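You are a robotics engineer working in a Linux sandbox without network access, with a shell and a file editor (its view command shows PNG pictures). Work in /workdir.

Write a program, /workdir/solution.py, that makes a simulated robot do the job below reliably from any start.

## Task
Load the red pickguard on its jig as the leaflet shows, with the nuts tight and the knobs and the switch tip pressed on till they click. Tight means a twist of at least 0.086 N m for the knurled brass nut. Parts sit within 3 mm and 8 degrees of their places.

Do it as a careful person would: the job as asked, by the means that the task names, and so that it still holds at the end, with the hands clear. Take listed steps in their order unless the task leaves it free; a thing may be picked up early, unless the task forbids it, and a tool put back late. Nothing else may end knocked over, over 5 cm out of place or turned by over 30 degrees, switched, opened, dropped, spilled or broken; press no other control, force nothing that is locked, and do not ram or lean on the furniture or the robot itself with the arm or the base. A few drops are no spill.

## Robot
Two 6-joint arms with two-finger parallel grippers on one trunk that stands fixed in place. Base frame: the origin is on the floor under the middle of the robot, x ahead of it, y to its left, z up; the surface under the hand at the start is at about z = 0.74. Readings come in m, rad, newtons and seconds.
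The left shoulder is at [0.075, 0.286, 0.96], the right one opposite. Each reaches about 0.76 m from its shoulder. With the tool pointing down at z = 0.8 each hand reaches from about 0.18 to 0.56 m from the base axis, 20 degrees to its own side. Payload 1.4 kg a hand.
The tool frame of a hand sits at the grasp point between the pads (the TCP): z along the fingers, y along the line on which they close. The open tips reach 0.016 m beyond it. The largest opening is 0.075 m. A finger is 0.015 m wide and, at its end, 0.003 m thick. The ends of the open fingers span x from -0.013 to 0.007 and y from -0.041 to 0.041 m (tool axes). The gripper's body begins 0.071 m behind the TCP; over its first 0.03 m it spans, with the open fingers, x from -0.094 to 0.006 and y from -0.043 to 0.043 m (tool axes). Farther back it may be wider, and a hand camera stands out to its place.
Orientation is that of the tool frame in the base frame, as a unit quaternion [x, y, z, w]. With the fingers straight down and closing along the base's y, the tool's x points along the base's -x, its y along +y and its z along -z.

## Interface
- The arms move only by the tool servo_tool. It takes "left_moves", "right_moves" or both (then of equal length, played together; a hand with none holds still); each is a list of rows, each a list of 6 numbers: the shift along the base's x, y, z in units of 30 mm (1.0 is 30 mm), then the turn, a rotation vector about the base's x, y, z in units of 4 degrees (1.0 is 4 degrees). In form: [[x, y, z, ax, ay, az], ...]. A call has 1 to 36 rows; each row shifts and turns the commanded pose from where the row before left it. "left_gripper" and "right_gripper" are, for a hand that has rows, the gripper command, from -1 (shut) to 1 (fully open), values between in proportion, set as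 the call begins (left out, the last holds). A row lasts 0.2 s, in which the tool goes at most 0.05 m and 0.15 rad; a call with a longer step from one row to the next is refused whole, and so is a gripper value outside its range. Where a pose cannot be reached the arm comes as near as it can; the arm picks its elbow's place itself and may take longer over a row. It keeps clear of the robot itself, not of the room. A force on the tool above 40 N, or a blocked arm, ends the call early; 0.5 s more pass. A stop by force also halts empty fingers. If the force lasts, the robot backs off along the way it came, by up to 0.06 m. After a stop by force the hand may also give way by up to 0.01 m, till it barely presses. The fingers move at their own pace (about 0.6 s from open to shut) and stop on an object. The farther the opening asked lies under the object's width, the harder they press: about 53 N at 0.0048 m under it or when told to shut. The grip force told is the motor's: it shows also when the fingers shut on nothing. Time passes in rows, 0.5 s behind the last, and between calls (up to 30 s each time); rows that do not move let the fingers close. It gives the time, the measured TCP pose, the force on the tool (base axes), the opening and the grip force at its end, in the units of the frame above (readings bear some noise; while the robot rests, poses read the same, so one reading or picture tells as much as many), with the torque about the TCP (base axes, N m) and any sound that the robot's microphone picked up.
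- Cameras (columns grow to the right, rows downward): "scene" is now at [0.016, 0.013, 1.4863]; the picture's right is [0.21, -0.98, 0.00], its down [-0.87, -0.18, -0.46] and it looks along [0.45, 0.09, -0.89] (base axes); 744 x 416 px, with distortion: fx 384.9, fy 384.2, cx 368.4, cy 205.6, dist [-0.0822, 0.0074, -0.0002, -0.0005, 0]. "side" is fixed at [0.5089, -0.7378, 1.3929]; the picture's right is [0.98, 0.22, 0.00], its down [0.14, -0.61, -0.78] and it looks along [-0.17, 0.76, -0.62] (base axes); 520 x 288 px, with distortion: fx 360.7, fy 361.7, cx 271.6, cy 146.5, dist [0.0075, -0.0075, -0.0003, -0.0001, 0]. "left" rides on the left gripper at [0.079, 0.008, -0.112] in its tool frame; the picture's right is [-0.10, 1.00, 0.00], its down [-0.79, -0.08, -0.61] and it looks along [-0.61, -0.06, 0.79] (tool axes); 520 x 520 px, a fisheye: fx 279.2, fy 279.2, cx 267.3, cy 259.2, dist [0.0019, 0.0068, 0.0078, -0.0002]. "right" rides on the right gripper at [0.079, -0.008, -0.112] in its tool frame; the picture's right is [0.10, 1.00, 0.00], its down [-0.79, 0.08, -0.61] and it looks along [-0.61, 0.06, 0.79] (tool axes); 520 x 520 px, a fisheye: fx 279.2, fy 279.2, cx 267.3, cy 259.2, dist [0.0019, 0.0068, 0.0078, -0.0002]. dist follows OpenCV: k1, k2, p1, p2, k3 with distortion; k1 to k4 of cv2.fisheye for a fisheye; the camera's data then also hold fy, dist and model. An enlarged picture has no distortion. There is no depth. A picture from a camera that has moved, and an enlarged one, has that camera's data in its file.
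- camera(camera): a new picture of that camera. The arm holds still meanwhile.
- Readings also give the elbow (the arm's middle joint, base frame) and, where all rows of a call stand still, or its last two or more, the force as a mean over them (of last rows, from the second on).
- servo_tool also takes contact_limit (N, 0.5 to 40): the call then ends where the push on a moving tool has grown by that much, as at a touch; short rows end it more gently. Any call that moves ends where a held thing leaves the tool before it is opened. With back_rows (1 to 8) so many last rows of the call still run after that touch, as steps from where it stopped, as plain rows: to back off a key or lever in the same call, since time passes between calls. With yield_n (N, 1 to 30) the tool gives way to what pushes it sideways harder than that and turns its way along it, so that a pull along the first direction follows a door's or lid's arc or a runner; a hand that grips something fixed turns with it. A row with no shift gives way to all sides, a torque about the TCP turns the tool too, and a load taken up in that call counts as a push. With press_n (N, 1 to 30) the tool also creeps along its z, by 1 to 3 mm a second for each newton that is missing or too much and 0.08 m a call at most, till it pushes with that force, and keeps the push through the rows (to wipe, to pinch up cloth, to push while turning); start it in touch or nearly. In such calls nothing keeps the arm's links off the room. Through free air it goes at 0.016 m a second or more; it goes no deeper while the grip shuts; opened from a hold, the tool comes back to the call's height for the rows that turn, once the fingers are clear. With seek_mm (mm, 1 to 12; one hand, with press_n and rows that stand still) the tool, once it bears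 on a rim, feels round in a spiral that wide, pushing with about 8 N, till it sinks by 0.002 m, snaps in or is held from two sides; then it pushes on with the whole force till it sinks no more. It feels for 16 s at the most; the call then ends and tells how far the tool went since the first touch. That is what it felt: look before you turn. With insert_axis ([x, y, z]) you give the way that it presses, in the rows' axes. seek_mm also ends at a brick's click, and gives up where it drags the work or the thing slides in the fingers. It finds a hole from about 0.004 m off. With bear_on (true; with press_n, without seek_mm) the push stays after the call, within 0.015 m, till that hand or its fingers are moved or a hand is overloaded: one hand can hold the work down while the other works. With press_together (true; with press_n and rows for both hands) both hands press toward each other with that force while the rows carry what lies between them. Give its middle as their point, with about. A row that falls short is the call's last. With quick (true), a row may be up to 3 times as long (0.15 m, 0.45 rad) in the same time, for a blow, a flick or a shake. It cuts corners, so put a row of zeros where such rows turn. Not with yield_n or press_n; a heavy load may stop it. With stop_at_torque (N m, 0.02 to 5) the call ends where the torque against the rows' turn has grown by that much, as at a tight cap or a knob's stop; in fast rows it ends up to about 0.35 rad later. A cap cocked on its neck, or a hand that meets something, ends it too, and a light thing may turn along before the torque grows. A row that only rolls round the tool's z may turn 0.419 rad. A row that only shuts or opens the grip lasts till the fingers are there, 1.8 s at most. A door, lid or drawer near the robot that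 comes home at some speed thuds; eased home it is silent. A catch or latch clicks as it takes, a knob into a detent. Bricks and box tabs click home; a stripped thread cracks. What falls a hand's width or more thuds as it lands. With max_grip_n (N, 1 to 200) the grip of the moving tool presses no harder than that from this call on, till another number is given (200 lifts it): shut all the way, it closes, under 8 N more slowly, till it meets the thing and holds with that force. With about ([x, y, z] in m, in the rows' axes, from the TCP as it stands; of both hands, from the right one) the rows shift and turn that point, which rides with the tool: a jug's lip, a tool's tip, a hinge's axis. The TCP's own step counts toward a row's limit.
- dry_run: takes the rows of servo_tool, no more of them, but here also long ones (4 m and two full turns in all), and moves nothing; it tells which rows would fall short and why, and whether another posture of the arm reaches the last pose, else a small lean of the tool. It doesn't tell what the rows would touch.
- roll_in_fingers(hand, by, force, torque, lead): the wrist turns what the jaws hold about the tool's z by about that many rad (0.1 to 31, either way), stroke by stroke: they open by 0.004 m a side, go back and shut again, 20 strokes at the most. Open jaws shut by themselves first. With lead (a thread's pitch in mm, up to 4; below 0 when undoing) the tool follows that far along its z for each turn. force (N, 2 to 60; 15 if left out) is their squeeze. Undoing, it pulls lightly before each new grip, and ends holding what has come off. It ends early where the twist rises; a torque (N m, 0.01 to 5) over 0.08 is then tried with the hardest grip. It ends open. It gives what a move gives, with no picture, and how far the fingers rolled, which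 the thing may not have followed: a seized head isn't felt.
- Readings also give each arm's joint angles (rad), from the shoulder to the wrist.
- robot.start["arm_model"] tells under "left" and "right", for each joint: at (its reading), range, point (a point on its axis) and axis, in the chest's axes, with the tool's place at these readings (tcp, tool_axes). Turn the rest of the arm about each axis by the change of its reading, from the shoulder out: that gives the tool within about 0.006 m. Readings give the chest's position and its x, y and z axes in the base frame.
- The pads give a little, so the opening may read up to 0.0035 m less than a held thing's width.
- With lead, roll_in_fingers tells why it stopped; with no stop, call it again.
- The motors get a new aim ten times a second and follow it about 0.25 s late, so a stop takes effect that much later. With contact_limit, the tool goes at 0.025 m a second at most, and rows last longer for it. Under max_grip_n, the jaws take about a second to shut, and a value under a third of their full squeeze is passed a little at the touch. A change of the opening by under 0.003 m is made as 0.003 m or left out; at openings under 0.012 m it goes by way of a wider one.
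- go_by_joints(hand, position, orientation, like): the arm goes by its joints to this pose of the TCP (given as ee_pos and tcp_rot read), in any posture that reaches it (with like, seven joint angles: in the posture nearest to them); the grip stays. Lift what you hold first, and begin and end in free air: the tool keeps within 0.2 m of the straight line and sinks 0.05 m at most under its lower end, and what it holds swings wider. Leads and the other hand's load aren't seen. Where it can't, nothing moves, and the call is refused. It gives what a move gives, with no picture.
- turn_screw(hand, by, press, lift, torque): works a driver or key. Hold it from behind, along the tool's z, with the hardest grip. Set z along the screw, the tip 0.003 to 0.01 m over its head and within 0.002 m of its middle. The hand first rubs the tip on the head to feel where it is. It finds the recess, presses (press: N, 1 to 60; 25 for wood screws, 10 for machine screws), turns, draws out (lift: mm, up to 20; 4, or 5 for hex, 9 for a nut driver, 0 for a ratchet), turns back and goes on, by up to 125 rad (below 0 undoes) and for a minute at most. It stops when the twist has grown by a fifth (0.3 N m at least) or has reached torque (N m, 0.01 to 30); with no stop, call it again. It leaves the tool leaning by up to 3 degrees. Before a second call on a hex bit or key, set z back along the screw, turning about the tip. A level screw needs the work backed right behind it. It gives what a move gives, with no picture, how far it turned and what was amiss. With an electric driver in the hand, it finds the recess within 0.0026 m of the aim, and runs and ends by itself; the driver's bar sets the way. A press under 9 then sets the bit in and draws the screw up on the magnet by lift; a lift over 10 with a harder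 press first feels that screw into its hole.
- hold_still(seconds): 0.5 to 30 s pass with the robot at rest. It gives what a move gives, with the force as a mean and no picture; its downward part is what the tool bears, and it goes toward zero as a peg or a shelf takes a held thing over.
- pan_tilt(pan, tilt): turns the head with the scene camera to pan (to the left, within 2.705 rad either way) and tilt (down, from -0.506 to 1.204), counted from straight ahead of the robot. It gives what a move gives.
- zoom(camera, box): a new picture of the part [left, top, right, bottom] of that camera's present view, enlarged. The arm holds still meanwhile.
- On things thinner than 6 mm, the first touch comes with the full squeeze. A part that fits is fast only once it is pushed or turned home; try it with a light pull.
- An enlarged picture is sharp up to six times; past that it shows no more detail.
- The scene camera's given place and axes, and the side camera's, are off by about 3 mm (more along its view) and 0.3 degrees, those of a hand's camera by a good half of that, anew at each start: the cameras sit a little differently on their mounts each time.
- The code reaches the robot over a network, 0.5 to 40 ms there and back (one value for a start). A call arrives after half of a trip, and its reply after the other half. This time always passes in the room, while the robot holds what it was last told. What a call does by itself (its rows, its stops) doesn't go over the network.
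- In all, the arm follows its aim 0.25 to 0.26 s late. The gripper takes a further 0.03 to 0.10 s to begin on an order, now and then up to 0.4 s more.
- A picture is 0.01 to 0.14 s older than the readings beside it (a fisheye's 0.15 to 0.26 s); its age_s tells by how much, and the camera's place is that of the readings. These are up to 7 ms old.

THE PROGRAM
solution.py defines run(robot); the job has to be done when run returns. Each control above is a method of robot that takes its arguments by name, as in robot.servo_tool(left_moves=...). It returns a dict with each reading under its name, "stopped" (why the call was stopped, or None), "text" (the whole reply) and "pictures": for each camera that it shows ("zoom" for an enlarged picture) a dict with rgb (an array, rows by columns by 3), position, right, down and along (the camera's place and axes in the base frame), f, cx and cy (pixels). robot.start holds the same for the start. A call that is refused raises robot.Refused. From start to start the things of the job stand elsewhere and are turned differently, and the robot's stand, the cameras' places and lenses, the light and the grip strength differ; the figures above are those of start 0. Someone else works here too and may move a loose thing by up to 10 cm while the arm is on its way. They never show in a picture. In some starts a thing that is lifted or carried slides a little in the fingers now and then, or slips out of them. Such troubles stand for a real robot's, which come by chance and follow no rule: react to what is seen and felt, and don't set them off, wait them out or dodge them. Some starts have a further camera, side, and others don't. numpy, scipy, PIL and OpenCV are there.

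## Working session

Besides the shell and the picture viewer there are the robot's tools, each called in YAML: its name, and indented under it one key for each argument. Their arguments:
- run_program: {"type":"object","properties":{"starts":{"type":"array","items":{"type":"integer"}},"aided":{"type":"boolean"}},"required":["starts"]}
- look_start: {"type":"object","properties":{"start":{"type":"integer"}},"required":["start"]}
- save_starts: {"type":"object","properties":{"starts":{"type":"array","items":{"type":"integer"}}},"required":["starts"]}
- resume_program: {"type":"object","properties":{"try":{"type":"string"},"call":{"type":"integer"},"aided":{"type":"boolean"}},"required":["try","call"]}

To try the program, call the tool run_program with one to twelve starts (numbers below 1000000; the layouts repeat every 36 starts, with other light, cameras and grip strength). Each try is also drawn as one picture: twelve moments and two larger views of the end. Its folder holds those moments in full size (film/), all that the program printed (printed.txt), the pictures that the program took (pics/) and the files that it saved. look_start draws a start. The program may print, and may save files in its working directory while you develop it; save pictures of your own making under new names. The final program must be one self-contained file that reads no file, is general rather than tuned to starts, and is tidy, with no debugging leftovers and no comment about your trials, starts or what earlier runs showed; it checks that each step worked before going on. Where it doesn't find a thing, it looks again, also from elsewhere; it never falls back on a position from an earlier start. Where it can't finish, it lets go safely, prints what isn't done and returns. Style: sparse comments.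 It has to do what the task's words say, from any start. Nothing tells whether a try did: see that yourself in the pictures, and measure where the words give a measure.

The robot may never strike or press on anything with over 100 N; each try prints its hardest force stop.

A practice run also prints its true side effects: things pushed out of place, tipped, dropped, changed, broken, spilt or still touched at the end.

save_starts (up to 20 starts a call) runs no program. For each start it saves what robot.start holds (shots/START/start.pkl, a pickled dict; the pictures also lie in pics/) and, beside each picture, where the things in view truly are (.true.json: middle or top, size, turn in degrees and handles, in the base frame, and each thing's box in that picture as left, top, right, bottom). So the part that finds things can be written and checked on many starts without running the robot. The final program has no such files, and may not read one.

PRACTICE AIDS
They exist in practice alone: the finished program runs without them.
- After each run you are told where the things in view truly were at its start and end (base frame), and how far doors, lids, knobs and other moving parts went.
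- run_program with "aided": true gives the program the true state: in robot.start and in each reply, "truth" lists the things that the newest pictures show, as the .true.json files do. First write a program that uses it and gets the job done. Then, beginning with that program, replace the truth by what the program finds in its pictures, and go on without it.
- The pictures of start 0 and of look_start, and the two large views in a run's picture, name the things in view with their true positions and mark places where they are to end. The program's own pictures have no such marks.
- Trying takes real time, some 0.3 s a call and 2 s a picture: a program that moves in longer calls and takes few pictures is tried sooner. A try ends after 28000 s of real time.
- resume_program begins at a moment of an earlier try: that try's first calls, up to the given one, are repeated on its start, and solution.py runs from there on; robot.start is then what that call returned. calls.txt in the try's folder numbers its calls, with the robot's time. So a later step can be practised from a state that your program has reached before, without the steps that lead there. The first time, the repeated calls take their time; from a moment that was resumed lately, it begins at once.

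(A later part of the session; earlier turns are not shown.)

```bash
cd /workdir/dev; cat p9_job.py p9z_run.py
```

```text
class Job(Bench):
    """The handling of the parts."""

    def free_spots(self, kind, relief, turns, count=16):
        pts = np.mgrid[self.low[0] + 0.035:self.high[0] - 0.15:0.01, self.low[1] + 0.075:self.high[1] - 0.07:0.01].reshape(2, -1).T
        cells = map_cells(pts)
        room = cv2.distanceTransform((relief.heights < TABLE + 0.002).astype(np.uint8), cv2.DIST_L2, 5)[cells[:, 0], cells[:, 1]] * CELL
        room = np.minimum(room, 0.06) * (pts[:, 0] > SLAB_HIGH[0] + 0.05) - np.linalg.norm(kind.shape.corners[:, :2], axis=1).max()
        spots = []
        while room.max() > 0.005 and len(spots) < count:
            spots.append(pts[room.argmax()])
            room[np.linalg.norm(pts - spots[-1], axis=1) < 0.07] = 0
        return np.array([flat_pose(x, y, TABLE, a) for x, y in spots for a in turns]).reshape(-1, 4, 4)

    def plan(self, thing, step, seat, *without):
        """The next carry that brings a part nearer to its seat; one that lies is first stood up."""
        kind, relief = thing.kind, self.relief(thing, self.beneath(seat), *without)
        span = 2 * PI if kind.upright else kind.period or 0.1
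        spots = self.free_spots(kind, relief, np.arange(0, span, max(span, PI) / 12))
        if kind.upright:
            tilts, lowered = np.radians([0, 8, 15, 24]), 0.0015
            leaning = [pose((0, 0, -(kind.upright.shape.corners @ R[2]).min() - lowered), R)
                       for R in (rot(tilt * unit(rotvec(kind.rest[:3, :3]))) for tilt in tilts)]
            places = self.free_spots(kind.upright, relief, np.arange(0, 2 * PI, PI / 9), 9)
            goals = (places[:, None] @ leaning).reshape(-1, 4, 4) @ inv(kind.rest)
        else:
            lowered = -max(0.0, 1 - step.seat - min(grip.tips for grip in kind.grips)) * MM
            goals = np.array([seat @ pose((0, 0, -lowered), rot_z(a)) for a in np.arange(0, 2 * PI - 0.01, kind.period or PI / 12)])

        def last(arm, grasps):
            if kind is NUT:
                return 0.4 * np.maximum(1.2 - np.nan_to_num(arm.rough_joints(goals[:, None] @ grasps.poses)[..., 5]), 0)
            return np.tile(4 * tilts ** 2, len(places))[:, None] if kind.upright else np.zeros((1, 1))

        for awkward in (False, True):
            if leg := plan_legs(self.arms, self.grasps(kind, awkward), thing.pose, goals, spots, relief, last):
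                return leg._replace(goal=above(leg.goal, lowered * leg.final))

    def grasps(self, kind, awkward):
        """After a failure the costs are stirred, so that another grasp gets its turn."""
        grasps = grasps_of(kind, awkward)
        stir = np.random.default_rng(self.failures).uniform(0, 0.25 * self.failures, len(grasps.costs))
        return grasps._replace(costs=grasps.costs + stir - stir.min())

    def plan_direct(self, thing, goals, *without):
        return plan_legs(self.arms, self.grasps(thing.kind, True), thing.pose, goals, [], self.relief(thing, *without))

    def grasp(self, leg, thing):
        """Tells whether the fingers took hold of the part; not if it lies otherwise than was planned for."""
        arm, planned = leg.arm, thing.pose
        arm.drift = np.eye(4)
        self.travel(arm, above(thing.pose @ leg.grasp, HOVER), gape(leg.width))
        self.see_loose(arm, thing)
        if (np.abs(difference(planned, thing.pose)) > [0.008] * 3 + [0.2] * 3).any():
            return False
        T = thing.pose @ leg.grasp
        if leg.width > 0.06:
            clear = apply(thing.pose, thing.shape.corners)[:, 2].max() - hand_in(T[None], 0)[0, :, 2].min() + 0.004
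            arm.move(above(T, clear))
            arm.settle(above(T, clear))
            self.see_loose(arm, thing, 0.005)
            T = thing.pose @ leg.grasp
            arm.settle(above(T, clear), within=0.0007)
        arm.move(above(T, 0.004), 0.008)
        arm.move(T)
        arm.settle(T)
        arm.shut()
        if not min(leg.width - 0.004, 0.008 if leg.cost >= 2 else 1) < arm.width < leg.width + 0.003:
            raise Failed("the fingers did not close on the %s" % thing.name)
        hold = inv(arm.tool()) @ thing.pose
        self.load, self.hold = thing, shifted(hold, [0, inv(leg.grasp)[1, 3] - hold[1, 3], 0])
        return True

    def pick(self, leg, thing):
        arm = leg.arm
        if self.grasp(leg, thing):
            arm.move(above(arm.tool(), HOVER), still=2)
            view = arm.picture(apply(arm.tool() @ self.hold, thing.shape.centre), thing.shape.radius + 0.008)
            self.see_held(view, True)
            if thing.kind is POT:
                self.hold = inv(view.tool) @ by_its_board(view, thing, [], 0.4)
        return self.load is thing

    def let_go(self, arm):
        if self.load:
            self.load.pose = arm.tool() @ self.hold
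        arm.follow([arm.q])
        arm.grip(arm.width + 0.011)
        self.load = None
        arm.move(above(arm.tool(), HOVER), 0.008, still=2)

    def set_down(self, arm, goal):
        thing = self.load
        self.travel(arm, above(goal, HOVER) @ inv(self.hold))
        arm.move(above(goal, 0.003) @ inv(self.hold), 0.008)
        arm.follow(arm.line(above(goal, -0.002) @ inv(self.hold), 0.003))
        self.let_go(arm)
        thing.pose = flat_pose(*thing.pose[:2, 3], goal[2, 3] if thing.kind is GUARD else TABLE, yaw_of(thing.pose))

    def put_aside(self, arm):
        """Takes the held part up and puts it on a free spot; the pickguard goes back on its stand."""
        arm.move(above(arm.tool(), HOVER), 0.006)
        if self.load.kind is GUARD:
            return self.set_down(arm, self.fixtures["stand"].pose)
        relief = self.relief()
        spots = self.free_spots(self.load.kind, relief, np.arange(0, 2 * PI, PI / 12))
        costs = ease(arm, spots @ inv(self.hold), gape(arm.width), relief) if len(spots) else [np.inf]
        if not np.isfinite(min(costs)):
            raise Failed("there is no room to put the %s down" % self.load.name)
        self.set_down(arm, spots[np.argmin(costs)])

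    def stand_up(self, arm, goal):
        thing, kind, self.hold = self.load, self.load.kind, self.hold @ self.load.kind.rest
        thing.become(kind.upright, thing.pose @ kind.rest)
        self.set_down(arm, goal @ kind.rest)
        self.inspect(thing)

    def carry_over(self, leg):
        thing = self.load
        self.set_down(leg.arm, leg.goal)
        if leg.cost >= 1:
            self.inspect(thing, 0.025)

    def slide(self, thing):
        """Draws a part over the bench with the shut fingers behind it; where they catch it only slightly, they bear down."""
        arm, T, depth, shift = plan_slide(self.arms, thing, self.relief(thing), self.low[0])
        planned, force, arm.drift = thing.centre(), 3.0 * (depth < 0.006), np.eye(4)
        self.travel(arm, above(T, HOVER), 0.0)
        self.see_loose(arm, thing)
        T = shifted(T, thing.centre() - planned)
        arm.move(above(T, 0.003), 0.008)
        arm.bear([arm.joints(T)] * 3, np.linspace(0, force, 3), FINGERTIP)
        for stage in np.linspace(0, 1.1, 3 * int(norm(shift) / 0.015) + 4)[1:].reshape(-1, 3):
            if arm.lost or (apply(arm.tool(), FINGERTIP) - apply(T, FINGERTIP))[2] < -0.007:
                break
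            arm.bear([arm.joints(shifted(T, s * shift)) for s in stage], force, FINGERTIP)
        thing.pose = shifted(thing.pose, 0.8 * (arm.tool() - T)[:3, 3] * [1, 1, 0])
        arm.move(above(arm.tool(), HOVER), 0.008)
        self.inspect(thing, 0.03)

    def make_way(self, thing, step, seat):
        """Moves another part that is in the way of this one, or else slides this one to where it can be grasped."""
        def gap(other):
            return min(norm(other.centre() - point) for point in (thing.centre(), seat[:3, 3]))

        for other in sorted((other for other in self.loose if other is not thing and other.kind is not GUARD), key=gap)[:4]:
            if self.plan(thing, step, seat, other):
                spots = self.free_spots(other.kind, self.relief(), np.arange(0, 2 * PI, PI / 6), 8)
                if len(spots) and (leg := self.plan_direct(other, spots)):
                    return self.pick(leg, other) and self.carry_over(leg)
        self.slide(thing)

    def descend(self, arm, level, force):
        """Straight down till the part's base is at this level, with a push."""
        T = arm.tool()
        depth = (T @ self.hold)[2, 3] - level
        path = [arm.joints(above(T, -d)) for d in np.linspace(0, depth, int(abs(depth) / 0.003) + 3)[1:]]
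        if not arm.bear(path, np.linspace(0, force, len(path)), self.hold[:3, 3], 2):
            raise Failed("the %s arm was stopped" % arm.side)

    def beneath(self, seat):
        """The part that one with this seat goes onto."""
        near = [thing for thing in self.mounted[1:] if thing.kind is not GUARD and norm(thing.pose[:2, 3] - seat[:2, 3]) < 0.005]
        return near[0] if near else None

    def insert(self, arm, step):
        """Brings the held part into its pocket or onto the part beneath."""
        thing, depth, target = self.load, (step.entry - step.seat) * MM, self.beneath(self.load.seat)
        relative = inv(target.seat) @ thing.seat if target else None
        reach, radius = thing.shape.radius if thing.kind.period else 0.0, thing.shape.radius + 0.035
        goal, sunk = above(thing.seat, depth), 0.0
        self.travel(arm, above(goal, 0.02) @ inv(self.hold))
        arm.move(above(goal, 0.009) @ inv(self.hold), still=2)
        self.sight(arm, goal[:3, 3], radius, target, True)
        for attempt, offset in enumerate(np.repeat([0, 0.6, -0.6, 1.3, -1.3], 2) * MM):
            if attempt or thing.pose[2, 2] < np.cos(0.04):
                arm.move(above(goal, 0.005) @ inv(self.hold))
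            arm.settle(goal, self.hold, 0.0008, reach, 0.003)
            view = self.sight(arm, goal[:3, 3], radius, target)
            thing.seat = target.pose @ relative if target else thing.seat
            goal = above(thing.seat, depth)
            # A part that rested on the rim but seemed lower is that much nearer to the camera than it looks.
            ray = (goal - view.T)[:3, 3]
            aim = shifted(goal, unit(ray * [1, 1, 0]) * offset - attempt % 2 * np.clip(sunk, -0.002, 0.002) * ray / ray[2])
            arm.settle(aim, self.hold, 0.0004, reach, 0.002, 8)
            if arm.feel(aim, self.hold, reach, 0.002) or thing.kind is TIP:
                self.sink(arm)
            drift = arm.drift
            self.sight(arm, goal[:3, 3], radius)
            if thing.kind is not NUT:
                arm.drift = drift
            sunk = goal[2, 3] - thing.pose[2, 3]
            if sunk > min(0.6 * depth, depth - 0.0035) or self.clicked():
                return
        raise Failed("the %s does not go into its place" % thing.name)

    def sink(self, arm):
        """Takes a part that has found its way on down. The tip needs a push; a pot is turned to and fro till its lugs go in."""
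        kind, level, point = self.load.kind, self.load.seat[2, 3], self.hold[:3, 3]
        if kind is TIP:
            return self.push(arm, (4, 8, 12))
        self.descend(arm, *((level + 0.002, 0.0) if kind is NUT else (level - 0.001, 1.5)))
        T = above(arm.tool(), -0.002)
        for angle in (0.04, 0.08, -0.04, -0.08, -0.12, -0.16, 0.12, 0.16):
            if kind is POT and (arm.tool() @ self.hold)[2, 3] > level + 0.003:
                arm.bear(arm.line(turned(T, angle, apply(T, point))), 2.0, point, 1)

    def clicked(self):
        return any(word in arm.heard for arm in self.arms for word in ("snap", "click"))

    def push(self, arm, forces):
        for force in forces:
            if not self.clicked():
                self.descend(arm, (arm.tool() @ self.hold)[2, 3] - 0.002, force)

    def press(self, arm):
        """Pushes the held part on, harder and harder, till it clicks."""
        self.push(arm, (5, 9, 13, 17, 21, 25 + 2 * self.failures))
        self.let_go(arm)
        if not self.clicked():
            raise Failed("the %s does not click" % self.started.name)

    def start_nut(self, arm):
        """Sets the held nut on its thread and gives it its first turn."""
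        nut, seat = self.load, self.load.seat
        arm.feel(above(seat, -0.002), self.hold, 0.0, 0.002, 6)
        P, angles = arm.tool() @ self.hold, -0.07 * np.arange(1, 50)
        T = flat_pose(*seat[:2, 3], P[2, 3], yaw_of(P)) @ inv(self.hold)
        tools = np.array([turned(T, a, seat[:3, 3]) for a in angles])
        free = np.isfinite(ease(arm, tools, 0.029, self.relief(self.beneath(seat)), 0.006)) & (joint_margin(arm.rough_joints(tools)) > 0.07)
        arm.swing(T, np.r_[seat[:2, 3], P[2, 3]], angles[max(0, np.r_[free, False].argmin() - 1)], 4.0)
        self.let_go(arm)
        nut.pose = seat

    def tighten(self, nut):
        """Turns a nut that is on its thread stroke by stroke, the last ones in short parts, till the twist rises.

        Tells whether it did. A nut that lies on the pickguard and still turns freely is upside down."""
        axis = np.r_[nut.seat[:2, 3], JIG_TOP + GUARD_TOP + 0.002]
        arm, first, angle = longest_stroke(self.arms, axis, 0.029, self.relief(nut, self.beneath(nut.seat)), self.active, self.failures)
        self.travel(arm, above(first, HOVER), 0.027)
        arm.move(above(first, 0.003))
        parts, earlier = int(np.ceil(angle / 0.42)), []
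        for stroke in range(int(60 / angle) + 2):
            if stroke < 2 or stroke % 2:
                arm.settle(first, reach=0.0)
                view = self.sight(arm, axis, 0.04)
                fits = [fit_thing(view, nut, self.things(), [0.0004, 0.0004, 0.0015] + [0.01] * 3, (9, 5, 3), above(nut.seat, h))
                        for h in (0, -0.003, -0.0057)]
                nut.pose = max(fits, key=lambda fit: fit.support).pose
            arm.settle(first, within=0.0007, reach=0.0)
            arm.grip(0)
            if not 0.011 < arm.width < 0.017:
                raise Failed("the fingers did not close on the nut")
            T, twists = above(first, (arm.tool() - first)[2, 3]), np.full(parts, 0.1)
            if (stroke + 1) * angle < 22 and nut.pose[2, 3] > JIG_TOP + GUARD_TOP + 0.002:
                arm.swing(T, axis, -angle, 4.0)
            else:
                usual = np.median(earlier, 0) if len(earlier) > 1 else twists.copy()
                for i in range(parts):
                    if not arm.swing(turned(T, -i * angle / parts, axis), axis, -angle / parts, 4.0):
                        break
                    twists[i] = arm.twist
                    if arm.twist > usual[i] + TIGHT and arm.steady_twist() > usual[i] + TIGHT:
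                        self.let_go(arm)
                        return True
                earlier.append(twists)
            arm.follow([arm.q])
            arm.grip(0.027)
            back = wrap(yaw_of(first) - yaw_of(arm.tool()) - angle / 2) + angle / 2
            arm.swing(above(turned(first, -back, axis), 0.002), axis, back)
        arm.move(above(arm.tool(), HOVER), 0.008, still=2)
        self.started = None
        if nut.pose[2, 3] < JIG_TOP + GUARD_TOP + 0.002:
            nut.become(NUT_UPSIDE_DOWN, pose(nut.pose[:3, 3], rot_z(PI)))
        return False

    def lay_guard(self, arm):
        seat = self.load.seat
        point, inner = apply(seat, [-0.04, 0.02, 0.02]), pose((-0.03, -0.02, 0))
        self.travel(arm, above(seat, 0.045) @ inv(self.hold))
        self.sight(arm, point, 0.2, wide=True)
        for height, within in ((0.034, 0.001), (0.027, 0.0006), (0.017, 0.0006), (0.012, 0.0004)):
            arm.move(above(seat, height) @ inv(self.hold), 0.004, still=2)
            self.sight(arm, point, 0.2)
            arm.settle(above(seat, height) @ inner, self.hold @ inner, within, 0.1)
            self.sight(arm, point, 0.2)
        arm.move(above(seat, -0.002) @ inv(self.hold), 0.002, still=2)
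        self.sight(arm, point, 0.2)

    def check_seated(self):
        """Looks at the part that was just let go, and counts it as done if it sits in its place."""
        thing = self.started
        seat = thing.pose = thing.seat if thing.kind is not NUT else pose(np.r_[thing.seat[:2, 3], JIG_TOP + GUARD_TOP])
        view = self.sight(self.active, seat[:3, 3], thing.shape.radius + 0.035)
        fit = fit_thing(view, thing, self.things(), [0.001, 0.001, 0.002] + [0.03] * 3, (14, 9, 5, 3, 2.5))
        miss = difference(seat, fit.pose)
        if fit.support < 0.3 or norm(miss[:3]) > 0.0025 or norm(miss[3:5]) > 0.08:
            thing.pose = fit.pose
            raise Failed("the %s does not sit in its place" % thing.name)
        thing.pose = above(seat, miss[2] * (not thing.kind.period or thing.kind is GUARD))
        self.refit(view, thing)
        self.loose.remove(thing)
        self.mounted.append(thing)
        self.started = None

    def mount(self, arm, step, seat):
        thing, self.load.seat = self.load, seat
        for each in self.arms:
            each.heard = ""
        if step.kind is GUARD:
            self.lay_guard(arm)
        else:
            self.insert(arm, step)
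        self.started = thing
        if step.kind is NUT:
            self.start_nut(arm)
            if not self.tighten(thing):
                return
        elif step.kind in (KNOB, TIP):
            self.press(arm)
        else:
            self.let_go(arm)
        self.check_seated()

    def resume(self, step):
        """Looks how a part stands that was left at its seat, and finishes it; else it is to be picked up again."""
        thing, seat = self.started, self.started.seat
        view = self.sight(self.go_over(seat[:3, 3], 0.5), seat[:3, 3], thing.shape.radius + 0.035)
        starts = [above(seat, h * MM) for h in np.arange(-6 * (step.kind is NUT), step.entry - step.seat + 2, 3)]
        fit = max((fit_thing(view, thing, self.things(), [0.002, 0.002, 0.002, 0.1, 0.1, 0.05], (14, 9, 6, 4, 2.5), T) for T in starts),
                  key=lambda fit: fit.support)
        if fit.support < 0.37:
            self.forget(thing)
        thing.pose, miss = fit.pose, difference(seat, fit.pose)
        on_post = norm(miss[:2]) < 0.002 and miss[2] < 0.006
        if on_post and step.kind is NUT:
            if not self.tighten(thing):
                return
        elif on_post and step.kind in (KNOB, TIP):
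            thing.pose = above(seat, miss[2])
            leg = self.plan_direct(thing, thing.pose[None], self.beneath(seat))
            if not (leg and self.grasp(leg, thing)):
                raise Failed("the %s can't be pressed on" % thing.name)
            self.press(leg.arm)
        elif norm(miss[:3]) > 0.0025 or norm(miss[3:5]) > 0.08:
            self.started = None
            return
        self.check_seated()

    def do(self, step):
        seat = self.jig.pose @ flat_pose(step.spot[0] * MM, step.spot[1] * MM, step.seat * MM, np.radians(step.spot[2]))
        done, handled = len(self.mounted), self.started
        if self.started:
            self.resume(step)
        for _ in range(14):
            if len(self.mounted) > done:
                return
            parts = sorted((thing for thing in self.loose if thing.name == step.kind.name),
                           key=lambda thing: (thing is not handled, thing.pose[0, 3]))
            if not parts:
                raise Failed("the %s is not to be found" % step.kind.name)
            plans = ((thing, self.plan(thing, step, seat)) for thing in parts)
            thing, leg = next((pair for pair in plans if pair[1]), (parts[0], None))
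            if thing is not handled and thing.kind is not GUARD and (self.failures or thing.unsure):
                self.inspect(thing)
            elif leg is None:
                self.make_way(thing, step, seat)
            elif self.pick(leg, thing):
                if not leg.final:
                    self.carry_over(leg)
                elif thing.kind.upright:
                    self.stand_up(leg.arm, leg.goal)
                else:
                    self.mount(leg.arm, step, leg.goal)
            handled = thing
        if len(self.mounted) == done:
            raise Failed("the %s can't be brought to the jig" % step.kind.name)

    def free_hand(self):
        """Puts down what the hand still holds, and takes the hand up."""
        arm, thing = self.active, self.load
        if arm is None:
            return
        slipped = arm.width < 0.004 or "left the tool" in str(arm.stop)
        arm.resync()
        if thing and slipped:
            self.load, thing.pose = None, arm.tool() @ self.hold
            if thing.seat is not None and norm((thing.pose - thing.seat)[:2, 3]) < 0.01:
                self.started = thing
            elif thing is not self.started:
                self.loose.remove(thing)
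        if self.load and thing is not self.started:
            self.put_aside(arm)
        elif self.load or slipped or arm.opening < 0.001 or self.relief().room(arm.tool()[None], arm.width)[0] < 0.015:
            self.let_go(arm)

    def withdraw(self):
        for way_out in (self.free_hand, lambda: self.load and self.let_go(self.active), self.park):
            try:
                way_out()
            except (Failed, self.robot.Refused) as failure:
                print("Trouble:", failure)

    def prepare(self):
        for arm in self.arms:
            arm.follow(eased(arm.q, PARKED[arm.side], arm.side))
        self.find_jig()
        self.survey()
        for arm in self.arms:
            self.calibrate(arm)
        self.look_round()

    def work(self):
        self.prepare()
        while len(self.mounted) <= len(STEPS):
            step = STEPS[len(self.mounted) - 1]
            try:
                if self.failures:
                    self.free_hand()
                    if not self.started:
                        self.survey()
                        self.look_round(step.kind.name)
                self.do(step)
                self.failures = self.arms[0].wary = self.arms[1].wary = 0
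            except (Failed, self.robot.Refused) as failure:
                print("Trouble:", failure)
                self.failures += 1
                if self.failures > 6:
                    raise
        self.park()


def run(robot):
    job = Job(robot)
    try:
        job.work()
        print("Done: the pickguard is loaded.")
    except (Failed, robot.Refused) as failure:
        print("Stopped:", failure)
        job.withdraw()
        print("Not done:", ", ".join(step.kind.name for step in STEPS[max(len(job.mounted) - 1, 0):]) or "parking the arm")
```

```bash
cd /workdir/dev; cat p3_fit.py p4_things.py
```

```text
def tones(view, blur):
    """Smoothed brightness and two colour differences, on a scale where equal ratios count alike."""
    cache = view.__dict__.setdefault("tones", {})
    if blur not in cache:
        image = np.log(cv2.GaussianBlur(view.rgb.astype(np.float32), (0, 0), blur) + 25)
        mix = np.array([[0.33, 0.42, 0.25], [0.8, 0, -0.8], [0.5, -1.0, 0.5]], np.float32)
        cache[blur] = cv2.transform(image, mix)
    return cache[blur]


def image_edges(view, C, samples):
    """Pixels and inward image normals of edge samples whose frame lies at C in the camera's."""
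    uv = view.pixels(apply(C, samples[:, :3]))
    along = view.pixels(apply(C, samples[:, :3] + 1e-4 * samples[:, 3:6])) - uv
    along /= np.maximum(np.linalg.norm(along, axis=1, keepdims=True), 1e-9)
    return uv, np.c_[along[:, 1], -along[:, 0]]


def contrast(gradient, polarity):
    plain = np.sqrt((gradient ** 2).sum(-1))
    return np.where(polarity == 0, plain, np.maximum(gradient[..., 0] * polarity, 0))


def find_edges(view, uv, normal, polarity, reach):
    """How far along each normal the best edge lies, and its strength from 0 to 1."""
    step = max(1.0, reach / 10)
    blur = 0.7 if step < 1.3 else 1.5 if step < 2.6 else 3.0
    offsets = np.arange(-np.ceil(reach / step) - 2, np.ceil(reach / step) + 3) * step
    line = uv[:, None] + normal[:, None] * offsets[:, None]
    side = normal[:, None, ::-1] * [1.2, -1.2] * step
    profile = sum(view.sample(line + k * side, tones(view, blur)) for k in (-1, 0, 1)) / 3
    response = contrast(profile[:, 2:] - profile[:, :-2], polarity[:, None])
    left, middle, right = response[:, :-2], response[:, 1:-1], response[:, 2:]
    strength = middle / (middle + 0.08)
    merit = strength * np.exp(-0.7 * (offsets[2:-2] / reach) ** 2) * ((middle >= left) & (middle > right))
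    rows, best = np.arange(len(uv)), merit.argmax(1)
    a, b, c = left[rows, best], middle[rows, best], right[rows, best]
    fraction = np.clip(0.5 * (a - c) / np.minimum(a - 2 * b + c, -1e-6), -0.5, 0.5)
    return offsets[2:-2][best] + fraction * step, strength[rows, best] * (merit[rows, best] > 0)


def nudge(x):
    return pose(x[:3], rot(x[3:]))


def difference(A, B):
    """The small motion, in A's axes, that leads from A to B."""
    D = inv(A) @ B
    return np.r_[D[:3, 3], rotvec(D[:3, :3])]


Fit = namedtuple("Fit", "pose support count info")


def fit_pose(views, edges, start, prior, sigma, reaches=(10, 6, 4, 2.5, 2.5), scatter=3.0):
    """Moves a pose till its edges lie on those in the pictures, held near prior by sigma.

    edges(view, pose) gives the samples that can be seen; sigma is in the prior's axes."""
    T = start
    stiffness = np.diag(1 / np.array(sigma, float) ** 2) if np.ndim(sigma) == 1 else sigma
    support, count, info = 0.0, 0, np.zeros((6, 6))
    for reach in reaches:
        found = []
        for view in views:
            samples = edges(view, T)
            uv, normal = image_edges(view, inv(view.T) @ T, samples)
            keep = view.inside(uv, 3)
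            if keep.sum() > 3:
                samples, uv, normal = samples[keep], uv[keep], normal[keep]
                offset, strength = find_edges(view, uv, normal, samples[:, 6], reach)
                C = inv(view.T) @ T
                slopes = [((view.pixels(apply(C @ nudge(d), samples[:, :3])) - uv) * normal).sum(1) / 1e-5
                          for d in np.eye(6) * 1e-5]
                found.append(np.column_stack([offset, strength] + slopes))
        if not found:
            break
        found = np.vstack(found)
        offset, strength, J = found[:, 0], found[:, 1], found[:, 2:]
        pull, x = difference(T, prior), np.zeros(6)
        for width in reach * np.array([1.0, 0.6, 0.4, 0.3, 0.25, 0.25]):
            weight = strength ** 2 / (1 + ((offset - J @ x) / width) ** 2) ** 2 / (scatter * reach * 0.15) ** 2
            info = (J * weight[:, None]).T @ J
            x = np.linalg.solve(info + stiffness, J.T @ (weight * offset) + stiffness @ pull)
        T = T @ nudge(x)
        fair = np.maximum(1.0, 0.00025 * np.linalg.norm(J[:, :3], axis=1))
        support, count = float(np.mean(strength * np.exp(-0.5 * ((offset - J @ x) / fair) ** 2))), len(found)
    return Fit(T, support, count, info)


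def edge_maps(view, cell):
    """Coarse maps of edge strength for 16 directions: unsigned ones, then signed ones."""
    cache = view.__dict__.setdefault("maps", {})
    if cell not in cache:
        small = cv2.resize(tones(view, 0.7), None, fx=1 / cell, fy=1 / cell, interpolation=cv2.INTER_AREA)
        gx, gy = (cv2.Sobel(small, cv2.CV_32F, *d, scale=0.25) for d in ((1, 0), (0, 1)))
        along = [gx * np.cos(a) + gy * np.sin(a) for a in np.arange(16) * PI / 8]
        plain = [np.sqrt((g ** 2).sum(-1)) for g in along[:8]]
        maps = [plain[i] - 0.7 * plain[(i + 4) % 8] for i in range(8)] * 2
        maps += [g[..., 0] - 0.7 * np.abs(along[(i + 4) % 16][..., 0]) for i, g in enumerate(along)]
        maps = np.maximum(np.array(maps, np.float32), 0)
        cache[cell] = maps / (maps + 0.1)
    return cache[cell]


def shift_scores(view, T, samples, cell, span):
    """How well the edges match when their image is shifted by up to span cells."""
    uv, normal = image_edges(view, inv(view.T) @ T, samples)
    maps = edge_maps(view, cell)
    layer = np.round(np.arctan2(normal[:, 1], normal[:, 0]) * 8 / PI + 8 * (samples[:, 6] < 0)).astype(int) % 16
    layer += 16 * (samples[:, 6] != 0)
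    total, size = np.zeros((2 * span + 1,) * 2, np.float32), 2 * span + 1
    for k, (u, v) in zip(layer, np.round((uv + 0.5) / cell - 0.5).astype(int) - span):
        u0, v0 = max(u, 0), max(v, 0)
        patch = maps[k, v0:max(v + size, 0), u0:max(u + size, 0)]
        total[v0 - v:v0 - v + patch.shape[0], u0 - u:u0 - u + patch.shape[1]] += patch
    return total / max(len(samples), 1)


TABLE, JIG_TOP = 0.74, 0.77
POLES = (np.arange(6) - 2.5) * 10.4
COIL_SPOTS = [(82, 34, 90), (22, 34, 90), (-38, 34, 80)]
POT_SPOTS = [(-38, -39, -90), (-83, -49, -90), (-118, -75, -90)]
SWITCH_SPOT = (14, -58, 40)
PEGS = [(116, 78), (120, -46), (-30, -84), (-70, 88)]
GUARD_FACE = np.array([
    [136.8, 87.7], [80.5, 99.3], [-85.7, 99.3], [-85.7, 75.8], [-64, 75.8], [-64, -7.2], [-108.8, -7.2],
    [-138.2, -38.6], [-138.2, -100.5], [24.5, -100.5], [74.6, -62.4], [136.8, -62.4], [136.8, -30.2],
    [119.4, 4.8], [107.1, 4.8], [107.1, 63.9], [136.8, 63.9]])


def jig_shape():
    marks = [mark(box(296, 220), 0, 1, 6.0), mark(rectangle(-127, -113, 11.3, 86.6), 0, 0, 5.0)]
    marks += [mark(placed(tapered(42.5, 11, 27.1, 4.3), *spot), 0, -1, 3.0) for spot in COIL_SPOTS]
    for spot in POT_SPOTS:
        marks += [mark(placed(ring(12.9, 12)[2:11], *spot), 0, -1, 3.0, closed=False),
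                  mark(placed(rectangle(10, 19, -9.5, 9.5), *spot), 0, -1, 3.0, closed=False)]
    marks += [mark(placed(box(40.9, 13), *SWITCH_SPOT), 0, -1, 3.0)] + [mark(ring(7, 16, peg), 5) for peg in PEGS]
    return Shape([], marks, bulk=[prism(box(296, 220), -30, 0)] + [prism(ring(7, 12, peg), 0, 5) for peg in PEGS])


def guard_shape():
    marks = [mark(GUARD_FACE, 2.3, -1, 4.0), mark(placed(box(30, 4.4), *SWITCH_SPOT), 2.3)]
    marks += [mark(placed(stadium(71.8, 19.6, 6), *spot), 2.3, 0, 3.0) for spot in COIL_SPOTS]
    marks += [mark(ring(5.1, 12, spot[:2]), 2.3) for spot in POT_SPOTS]
    pieces = [[0, 1, 2, 3, 16], [4, 5, 14, 15], [5, 6, 7, 8, 9, 10], [5, 10, 11, 12, 13]]
    return Shape([], marks, bulk=[prism(GUARD_FACE[piece], 0, 2.3) for piece in pieces])


def leaflet_shape():
    face = np.array([[0, -211, 0], [153, -211, 261], [153, 211, 261], [0, 211, 0]], float)
    normal = unit(np.array([-261, 0, 153.0]))
    rim = [row for a, b in zip(face, np.roll(face, -1, 0)) for row in line_samples(a, b, 8.0, 1, normal, normal, 1)]
    depths = (0, 4, 10, 18, 28, 40, 60, 90, 120, 153)
    slices = [[[x, y, z] for x in pair for y in (-211, 211) for z in (-1, x * 261 / 153)] for pair in zip(depths, depths[1:])]
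    return Shape([], [np.array(rim)], bulk=slices + [prism(rectangle(153, 200, -211, 211), 0, 261)])


def lying(kind, tilt, period, grips):
    R = rot(np.radians(tilt))
    corners = kind.shape.corners @ R.T
    rest = pose(-np.r_[(corners.min(0) + corners.max(0))[:2] / 2, corners[:, 2].min()], R)
    return Kind("lying " + kind.name, kind.shape.moved(rest), period, kind.colour, grips, kind, rest)


def hollow(outline):
    return mark(outline, 0, -1, face=(0, 0, -1))


def along(*places):
    return [(x, 0) for x in places]


def across(*places):
    return [(0, y) for y in places]


# A grip: directions of closing in degrees, width, height of the fingertips, and places on the part, in mm.
# From a cost of 1 on it only serves to fetch a part that can't be taken otherwise.
Grip = namedtuple("Grip", "directions width tips places cost", defaults=(along(0), 0.0))
# A kind's colour is in tones against the jig's wood.
# A part that lies is a kind of its own, which a quarter turn makes the upright one.
Kind = namedtuple("Kind", "name shape period colour grips upright rest", defaults=(None, (), None, None))
ROUND, ACROSS, LENGTHWISE = tuple(range(0, 360, 15)), (90, 270), (0, 180)
ASKEW = (60, 75, 105, 120, 240, 255, 285, 300)
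MIDDLE, ENDS = along(0, -10, 10), along(0, -10, 10, -18, 18, -25, 25)

JIG = Kind("jig", jig_shape(), 2 * PI)
LEAFLET = Kind("leaflet", leaflet_shape(), 2 * PI)
STAND = Kind("stand", Shape([prism(box(196, 118), -22, -0.5)], step=50), 2 * PI)
BAR = Kind("bar", Shape([prism(box(152, 28), 0, 14)], creases=False, step=4.0), PI)
SLAB = Shape([prism(rectangle(-200, 163, -435, 435), 798, 863)], step=500)
GUARD = Kind("pickguard", guard_shape(), 2 * PI, None, [Grip(ACROSS, 25.5, -3, ((-76.5, 87.5),))])
COIL = Kind("coil", Shape(
    [prism(tapered(42, 10.5, 27, 4.2), 0, 2.5), prism(stadium(64.8, 13.2), 2.5, 16.6), prism(stadium(65.3, 13.6), 16.6, 18)],
    [mark(ring(2.65, 10, (x, 0)), 18.7, 1) for x in POLES], creases=False),
    PI, (-1.1, -0.16, 0.07), [Grip(ACROSS, 14, 10, MIDDLE), Grip(LENGTHWISE, 65.6, 10, cost=0.3),
                              Grip(ACROSS, 14, 13.5, ENDS, 1.0), Grip(LENGTHWISE, 65.6, 13.5, cost=1.2),
                              Grip(ASKEW, 21, 13, ENDS, 2.0)])
COVER = Kind("cover", Shape(
    [loft((stadium(70.7, 18.6), 0), (stadium(70.7, 18.6), 17), (stadium(68.7, 16.6), 18.05))],
    [mark(ring(2.57, 10, (x, 0)), 18.05, -1) for x in POLES] + [hollow(stadium(66.4, 14.3))]),
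    PI, (-0.02, -0.16, 0.02), [Grip(ACROSS, 18.4, 8, MIDDLE), Grip(LENGTHWISE, 70.4, 8, cost=0.7),
                               Grip(ACROSS, 18.4, 12.5, ENDS, 1.0), Grip(LENGTHWISE, 70.4, 12.5, cost=1.5),
                               Grip(ASKEW, 26, 12, ENDS, 2.0)])
POT = Kind("pot", Shape(
    [lathe((11.8, 0), (11.8, 10.6)), lathe((11.7, 10.6), (11.7, 13.5)), prism(rectangle(6, 18.2, -9.1, 9.1), 8.3, 10.6),
     lathe((4.7, 13.5), (4.7, 21.6), n=16), lathe((2.9, 21.6), (2.9, 34.9), (2.2, 36), n=12)]),
    2 * PI, (-0.5, -0.14, 0.06), [Grip(ROUND[12:], 9.5, 15.3), Grip(ROUND[:12], 9.5, 15.3, cost=0.5), Grip(ROUND, 5.8, 25, cost=1.0)])
SWITCH = Kind("switch", Shape(
    [prism(box(39.7, 11.9), 4, 19.5), prism(box(39.7, 11.9), 19.5, 28.9), prism(box(49.9, 12), 28.9, 29.7),
     prism(box(6.7, 2), 29.7, 36.8), lathe((1.4, 36.8), (1.4, 45.1), (0.5, 45.7), n=10)], bulk=[prism(box(38, 10), 0, 4)]),
    PI, (-0.5, -0.29, 0.01), [Grip(ACROSS, 12, 24, MIDDLE), Grip(LENGTHWISE, 50, 25, cost=0.5),
                             Grip(ASKEW, 19, 24, along(0, -14, 14), 2.0)])
NUT = Kind("nut", Shape([lathe((7.5, 0), (7.5, 4.4), (7.0, 5))], [mark(ring(4.9, 16), 5), mark(ring(7.0, 28), 5)]),
           0, (-0.58, -0.17, 0.03), [Grip(ROUND, 15, 0.6)])
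KNOB = Kind("knob", Shape([lathe((9.5, 0), (9.5, 15.5), (8.25, 17.3), (4, 18.7))],
                          [mark(ring(9.5, 28), 15.5), mark(ring(8.25, 28), 17.3), hollow(ring(3.2, 14))]),
            0, (-0.23, -0.36, 0.05), [Grip(ROUND, 19, 4), Grip(ROUND, 19, 11, cost=1.0)])
TIP = Kind("switch tip", Shape([lathe((5.3, 0), (5.9, 0.7), (5.9, 13.9), (4.8, 15.7), (2.3, 16.9), n=20)],
                                 [hollow(ring(1.7, 10)), hollow(ring(2.5, 10))], step=1.5, creases=False),
           0, (0.06, -0.16, 0.02), [Grip(ROUND, 11.8, 3)])
LYING_TIP = lying(TIP, (0, 90, 0), 2 * PI, [Grip(ACROSS, 11.8, 1, along(0, 2, 4, 6)), Grip(LENGTHWISE, 16.9, 1, cost=1.0),
                                              Grip(ROUND, 18.5, 1, cost=2.0)])
LYING_COIL = lying(COIL, (102, 0, 0), 2 * PI, [Grip(LENGTHWISE, 65.6, 3, across(-2, -4)), Grip(ACROSS, 19, 6, MIDDLE, 0.3)])
LYING_COVER = lying(COVER, (90, 0, 0), 2 * PI, [Grip(LENGTHWISE, 70.4, 3, across(0, -3)), Grip(ACROSS, 18, 8, MIDDLE, 0.3)])
LYING_KNOB = lying(KNOB, (0, 90, 0), 2 * PI, [Grip(ACROSS, 19, 3, along(0, 2, 4)), Grip(LENGTHWISE, 18.7, 4, cost=1.0)])
NUT_ON_EDGE = lying(NUT, (0, 90, 0), PI, [Grip(ACROSS, 15, 0.6, along(0, 4.4, 5))])
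NUT_UPSIDE_DOWN = lying(NUT_ON_EDGE, (0, 90, 0), 0, [Grip(ACROSS, 15, 0.6, along(0, 1)), Grip(ROUND, 15, 0.6, cost=0.3)])._replace(shape=NUT.shape)
PARTS = (COIL, COVER, SWITCH, POT, KNOB, NUT, LYING_TIP, TIP)
FALLEN = (LYING_COIL, LYING_COVER, LYING_KNOB, NUT_ON_EDGE,
          lying(SWITCH, (90, 0, 0), 2 * PI, [Grip(LENGTHWISE, 39.7, 1, across(10, 13))]),
          lying(POT, (88.9, 14.1, 0), 2 * PI, [Grip((9, 189), 9.5, 8, [(-1.7, -1.2)])]),
          lying(POT, (-88.9, 14.1, 0), 2 * PI, [Grip((171, 351), 9.5, 8, [(-1.7, 1.2)])])._replace(name="pot on its other side"))
OVERTURNED = (lying(LYING_COIL, (78, 0, 0), PI, [Grip(LENGTHWISE, 65.6, 3), Grip(ACROSS, 21, 12, MIDDLE, 0.3)]),
              lying(LYING_COVER, (90, 0, 0), PI, [Grip(LENGTHWISE, 70.4, 3), Grip(ACROSS, 18.4, 8, MIDDLE, 0.3)]),
              lying(LYING_KNOB, (0, 90, 0), 0, [Grip(ACROSS, 19, 5), Grip(ROUND, 19, 5, cost=0.3)]),
              lying(LYING_TIP, (0, 90, 0), 0, [Grip(ACROSS, 11.8, 5), Grip(ROUND, 11.8, 5, cost=0.3)]))
SHINY = (POT.name, SWITCH.name, NUT.name, KNOB.name)
TOPS = {"jig": 0.0, "pickguard": 0.0023, "bar": 0.014}


def part_name(kind):
    return part_name(kind.upright) if kind.upright else kind.name


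class Thing:
    def __init__(self, kind, T):
        self.name, self.seat, self.unsure = part_name(kind), None, bool(kind.upright)
        self.become(kind, T)

    def become(self, kind, T):
        self.kind, self.shape, self.pose = kind, kind.shape, T

    def centre(self):
        return apply(self.pose, self.shape.centre)

    def near(self, things, distance):
        return any(norm(thing.centre() - self.centre()) < distance for thing in things)


FINGER_SIDE = np.array([[7, 16], [-3, 16], [-55, -36], [-94, -48], [-94, -71], [7, -71]], float)


def finger_thickness(x, z):
    return np.interp(16 - z, [0, 25, 60, 87], [3, 8, 27, 27])


def finger_solid():
    inner = [[x, 0, z] for x, z in FINGER_SIDE[[0, 1, 2, 5]]] + [[-55, 0, -71]]
    return Solid(inner + [[7, 3, 16], [-3, 3, 16], [7, 30, -45], [-55, 22, -45], [7, 30, -71]])


FINGER = finger_solid()
PALM = Solid(prism(rectangle(-96, 8, -65, 65), -220, -64))


def hand_hides(eye, pts, opening):
    """Which points, in the tool's axes, lie behind the fingers or the palm."""
    hidden = PALM.hides(eye, pts, 0.002)
    for flip in ([1, 1, 1], [1, -1, 1]):
        shift = [0, opening / 2, 0]
        hidden |= FINGER.hides(eye * flip - shift, pts * flip - shift, 0.0012)
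    return hidden


def hand_points():
    """Points on the hand in mm, and for each how far it moves with the opening."""
    rim = np.vstack([np.linspace(a, b, n, endpoint=False) for a, b, n in zip(
        FINGER_SIDE, np.roll(FINGER_SIDE, -1, 0), (3, 9, 4, 2, 4, 1))] + [[[7, z] for z in (-45, -30, -15, -5, 3, 9, 13)]])
    fingers = [[x, s * y, z, s / 2] for x, z in rim for s in (1, -1) for y in (0, finger_thickness(x, z))]
    body = [[x, y, z, 0] for x in (-94, -60, -27, 6) for y in np.array([-43, -15, 15, 43]) * (1.3 if x > -90 else 1)
            for z in (-71, -101)]
    body += [[x, y, z, 0] for z, r in ((-125, 32), (-165, 42), (-205, 45)) for x, y in ring(r, 8, (-44, 0))]
    body += [[x, y, z, 0] for x in (64, 94) for y in (-22, 0, 22) for z in (-103, -133)] + [[35, 0, -115, 0]]
    return np.array(fingers + body, float)


HAND = hand_points()
FINGERTIP = np.array([0.002, 0.0, 0.016])
```

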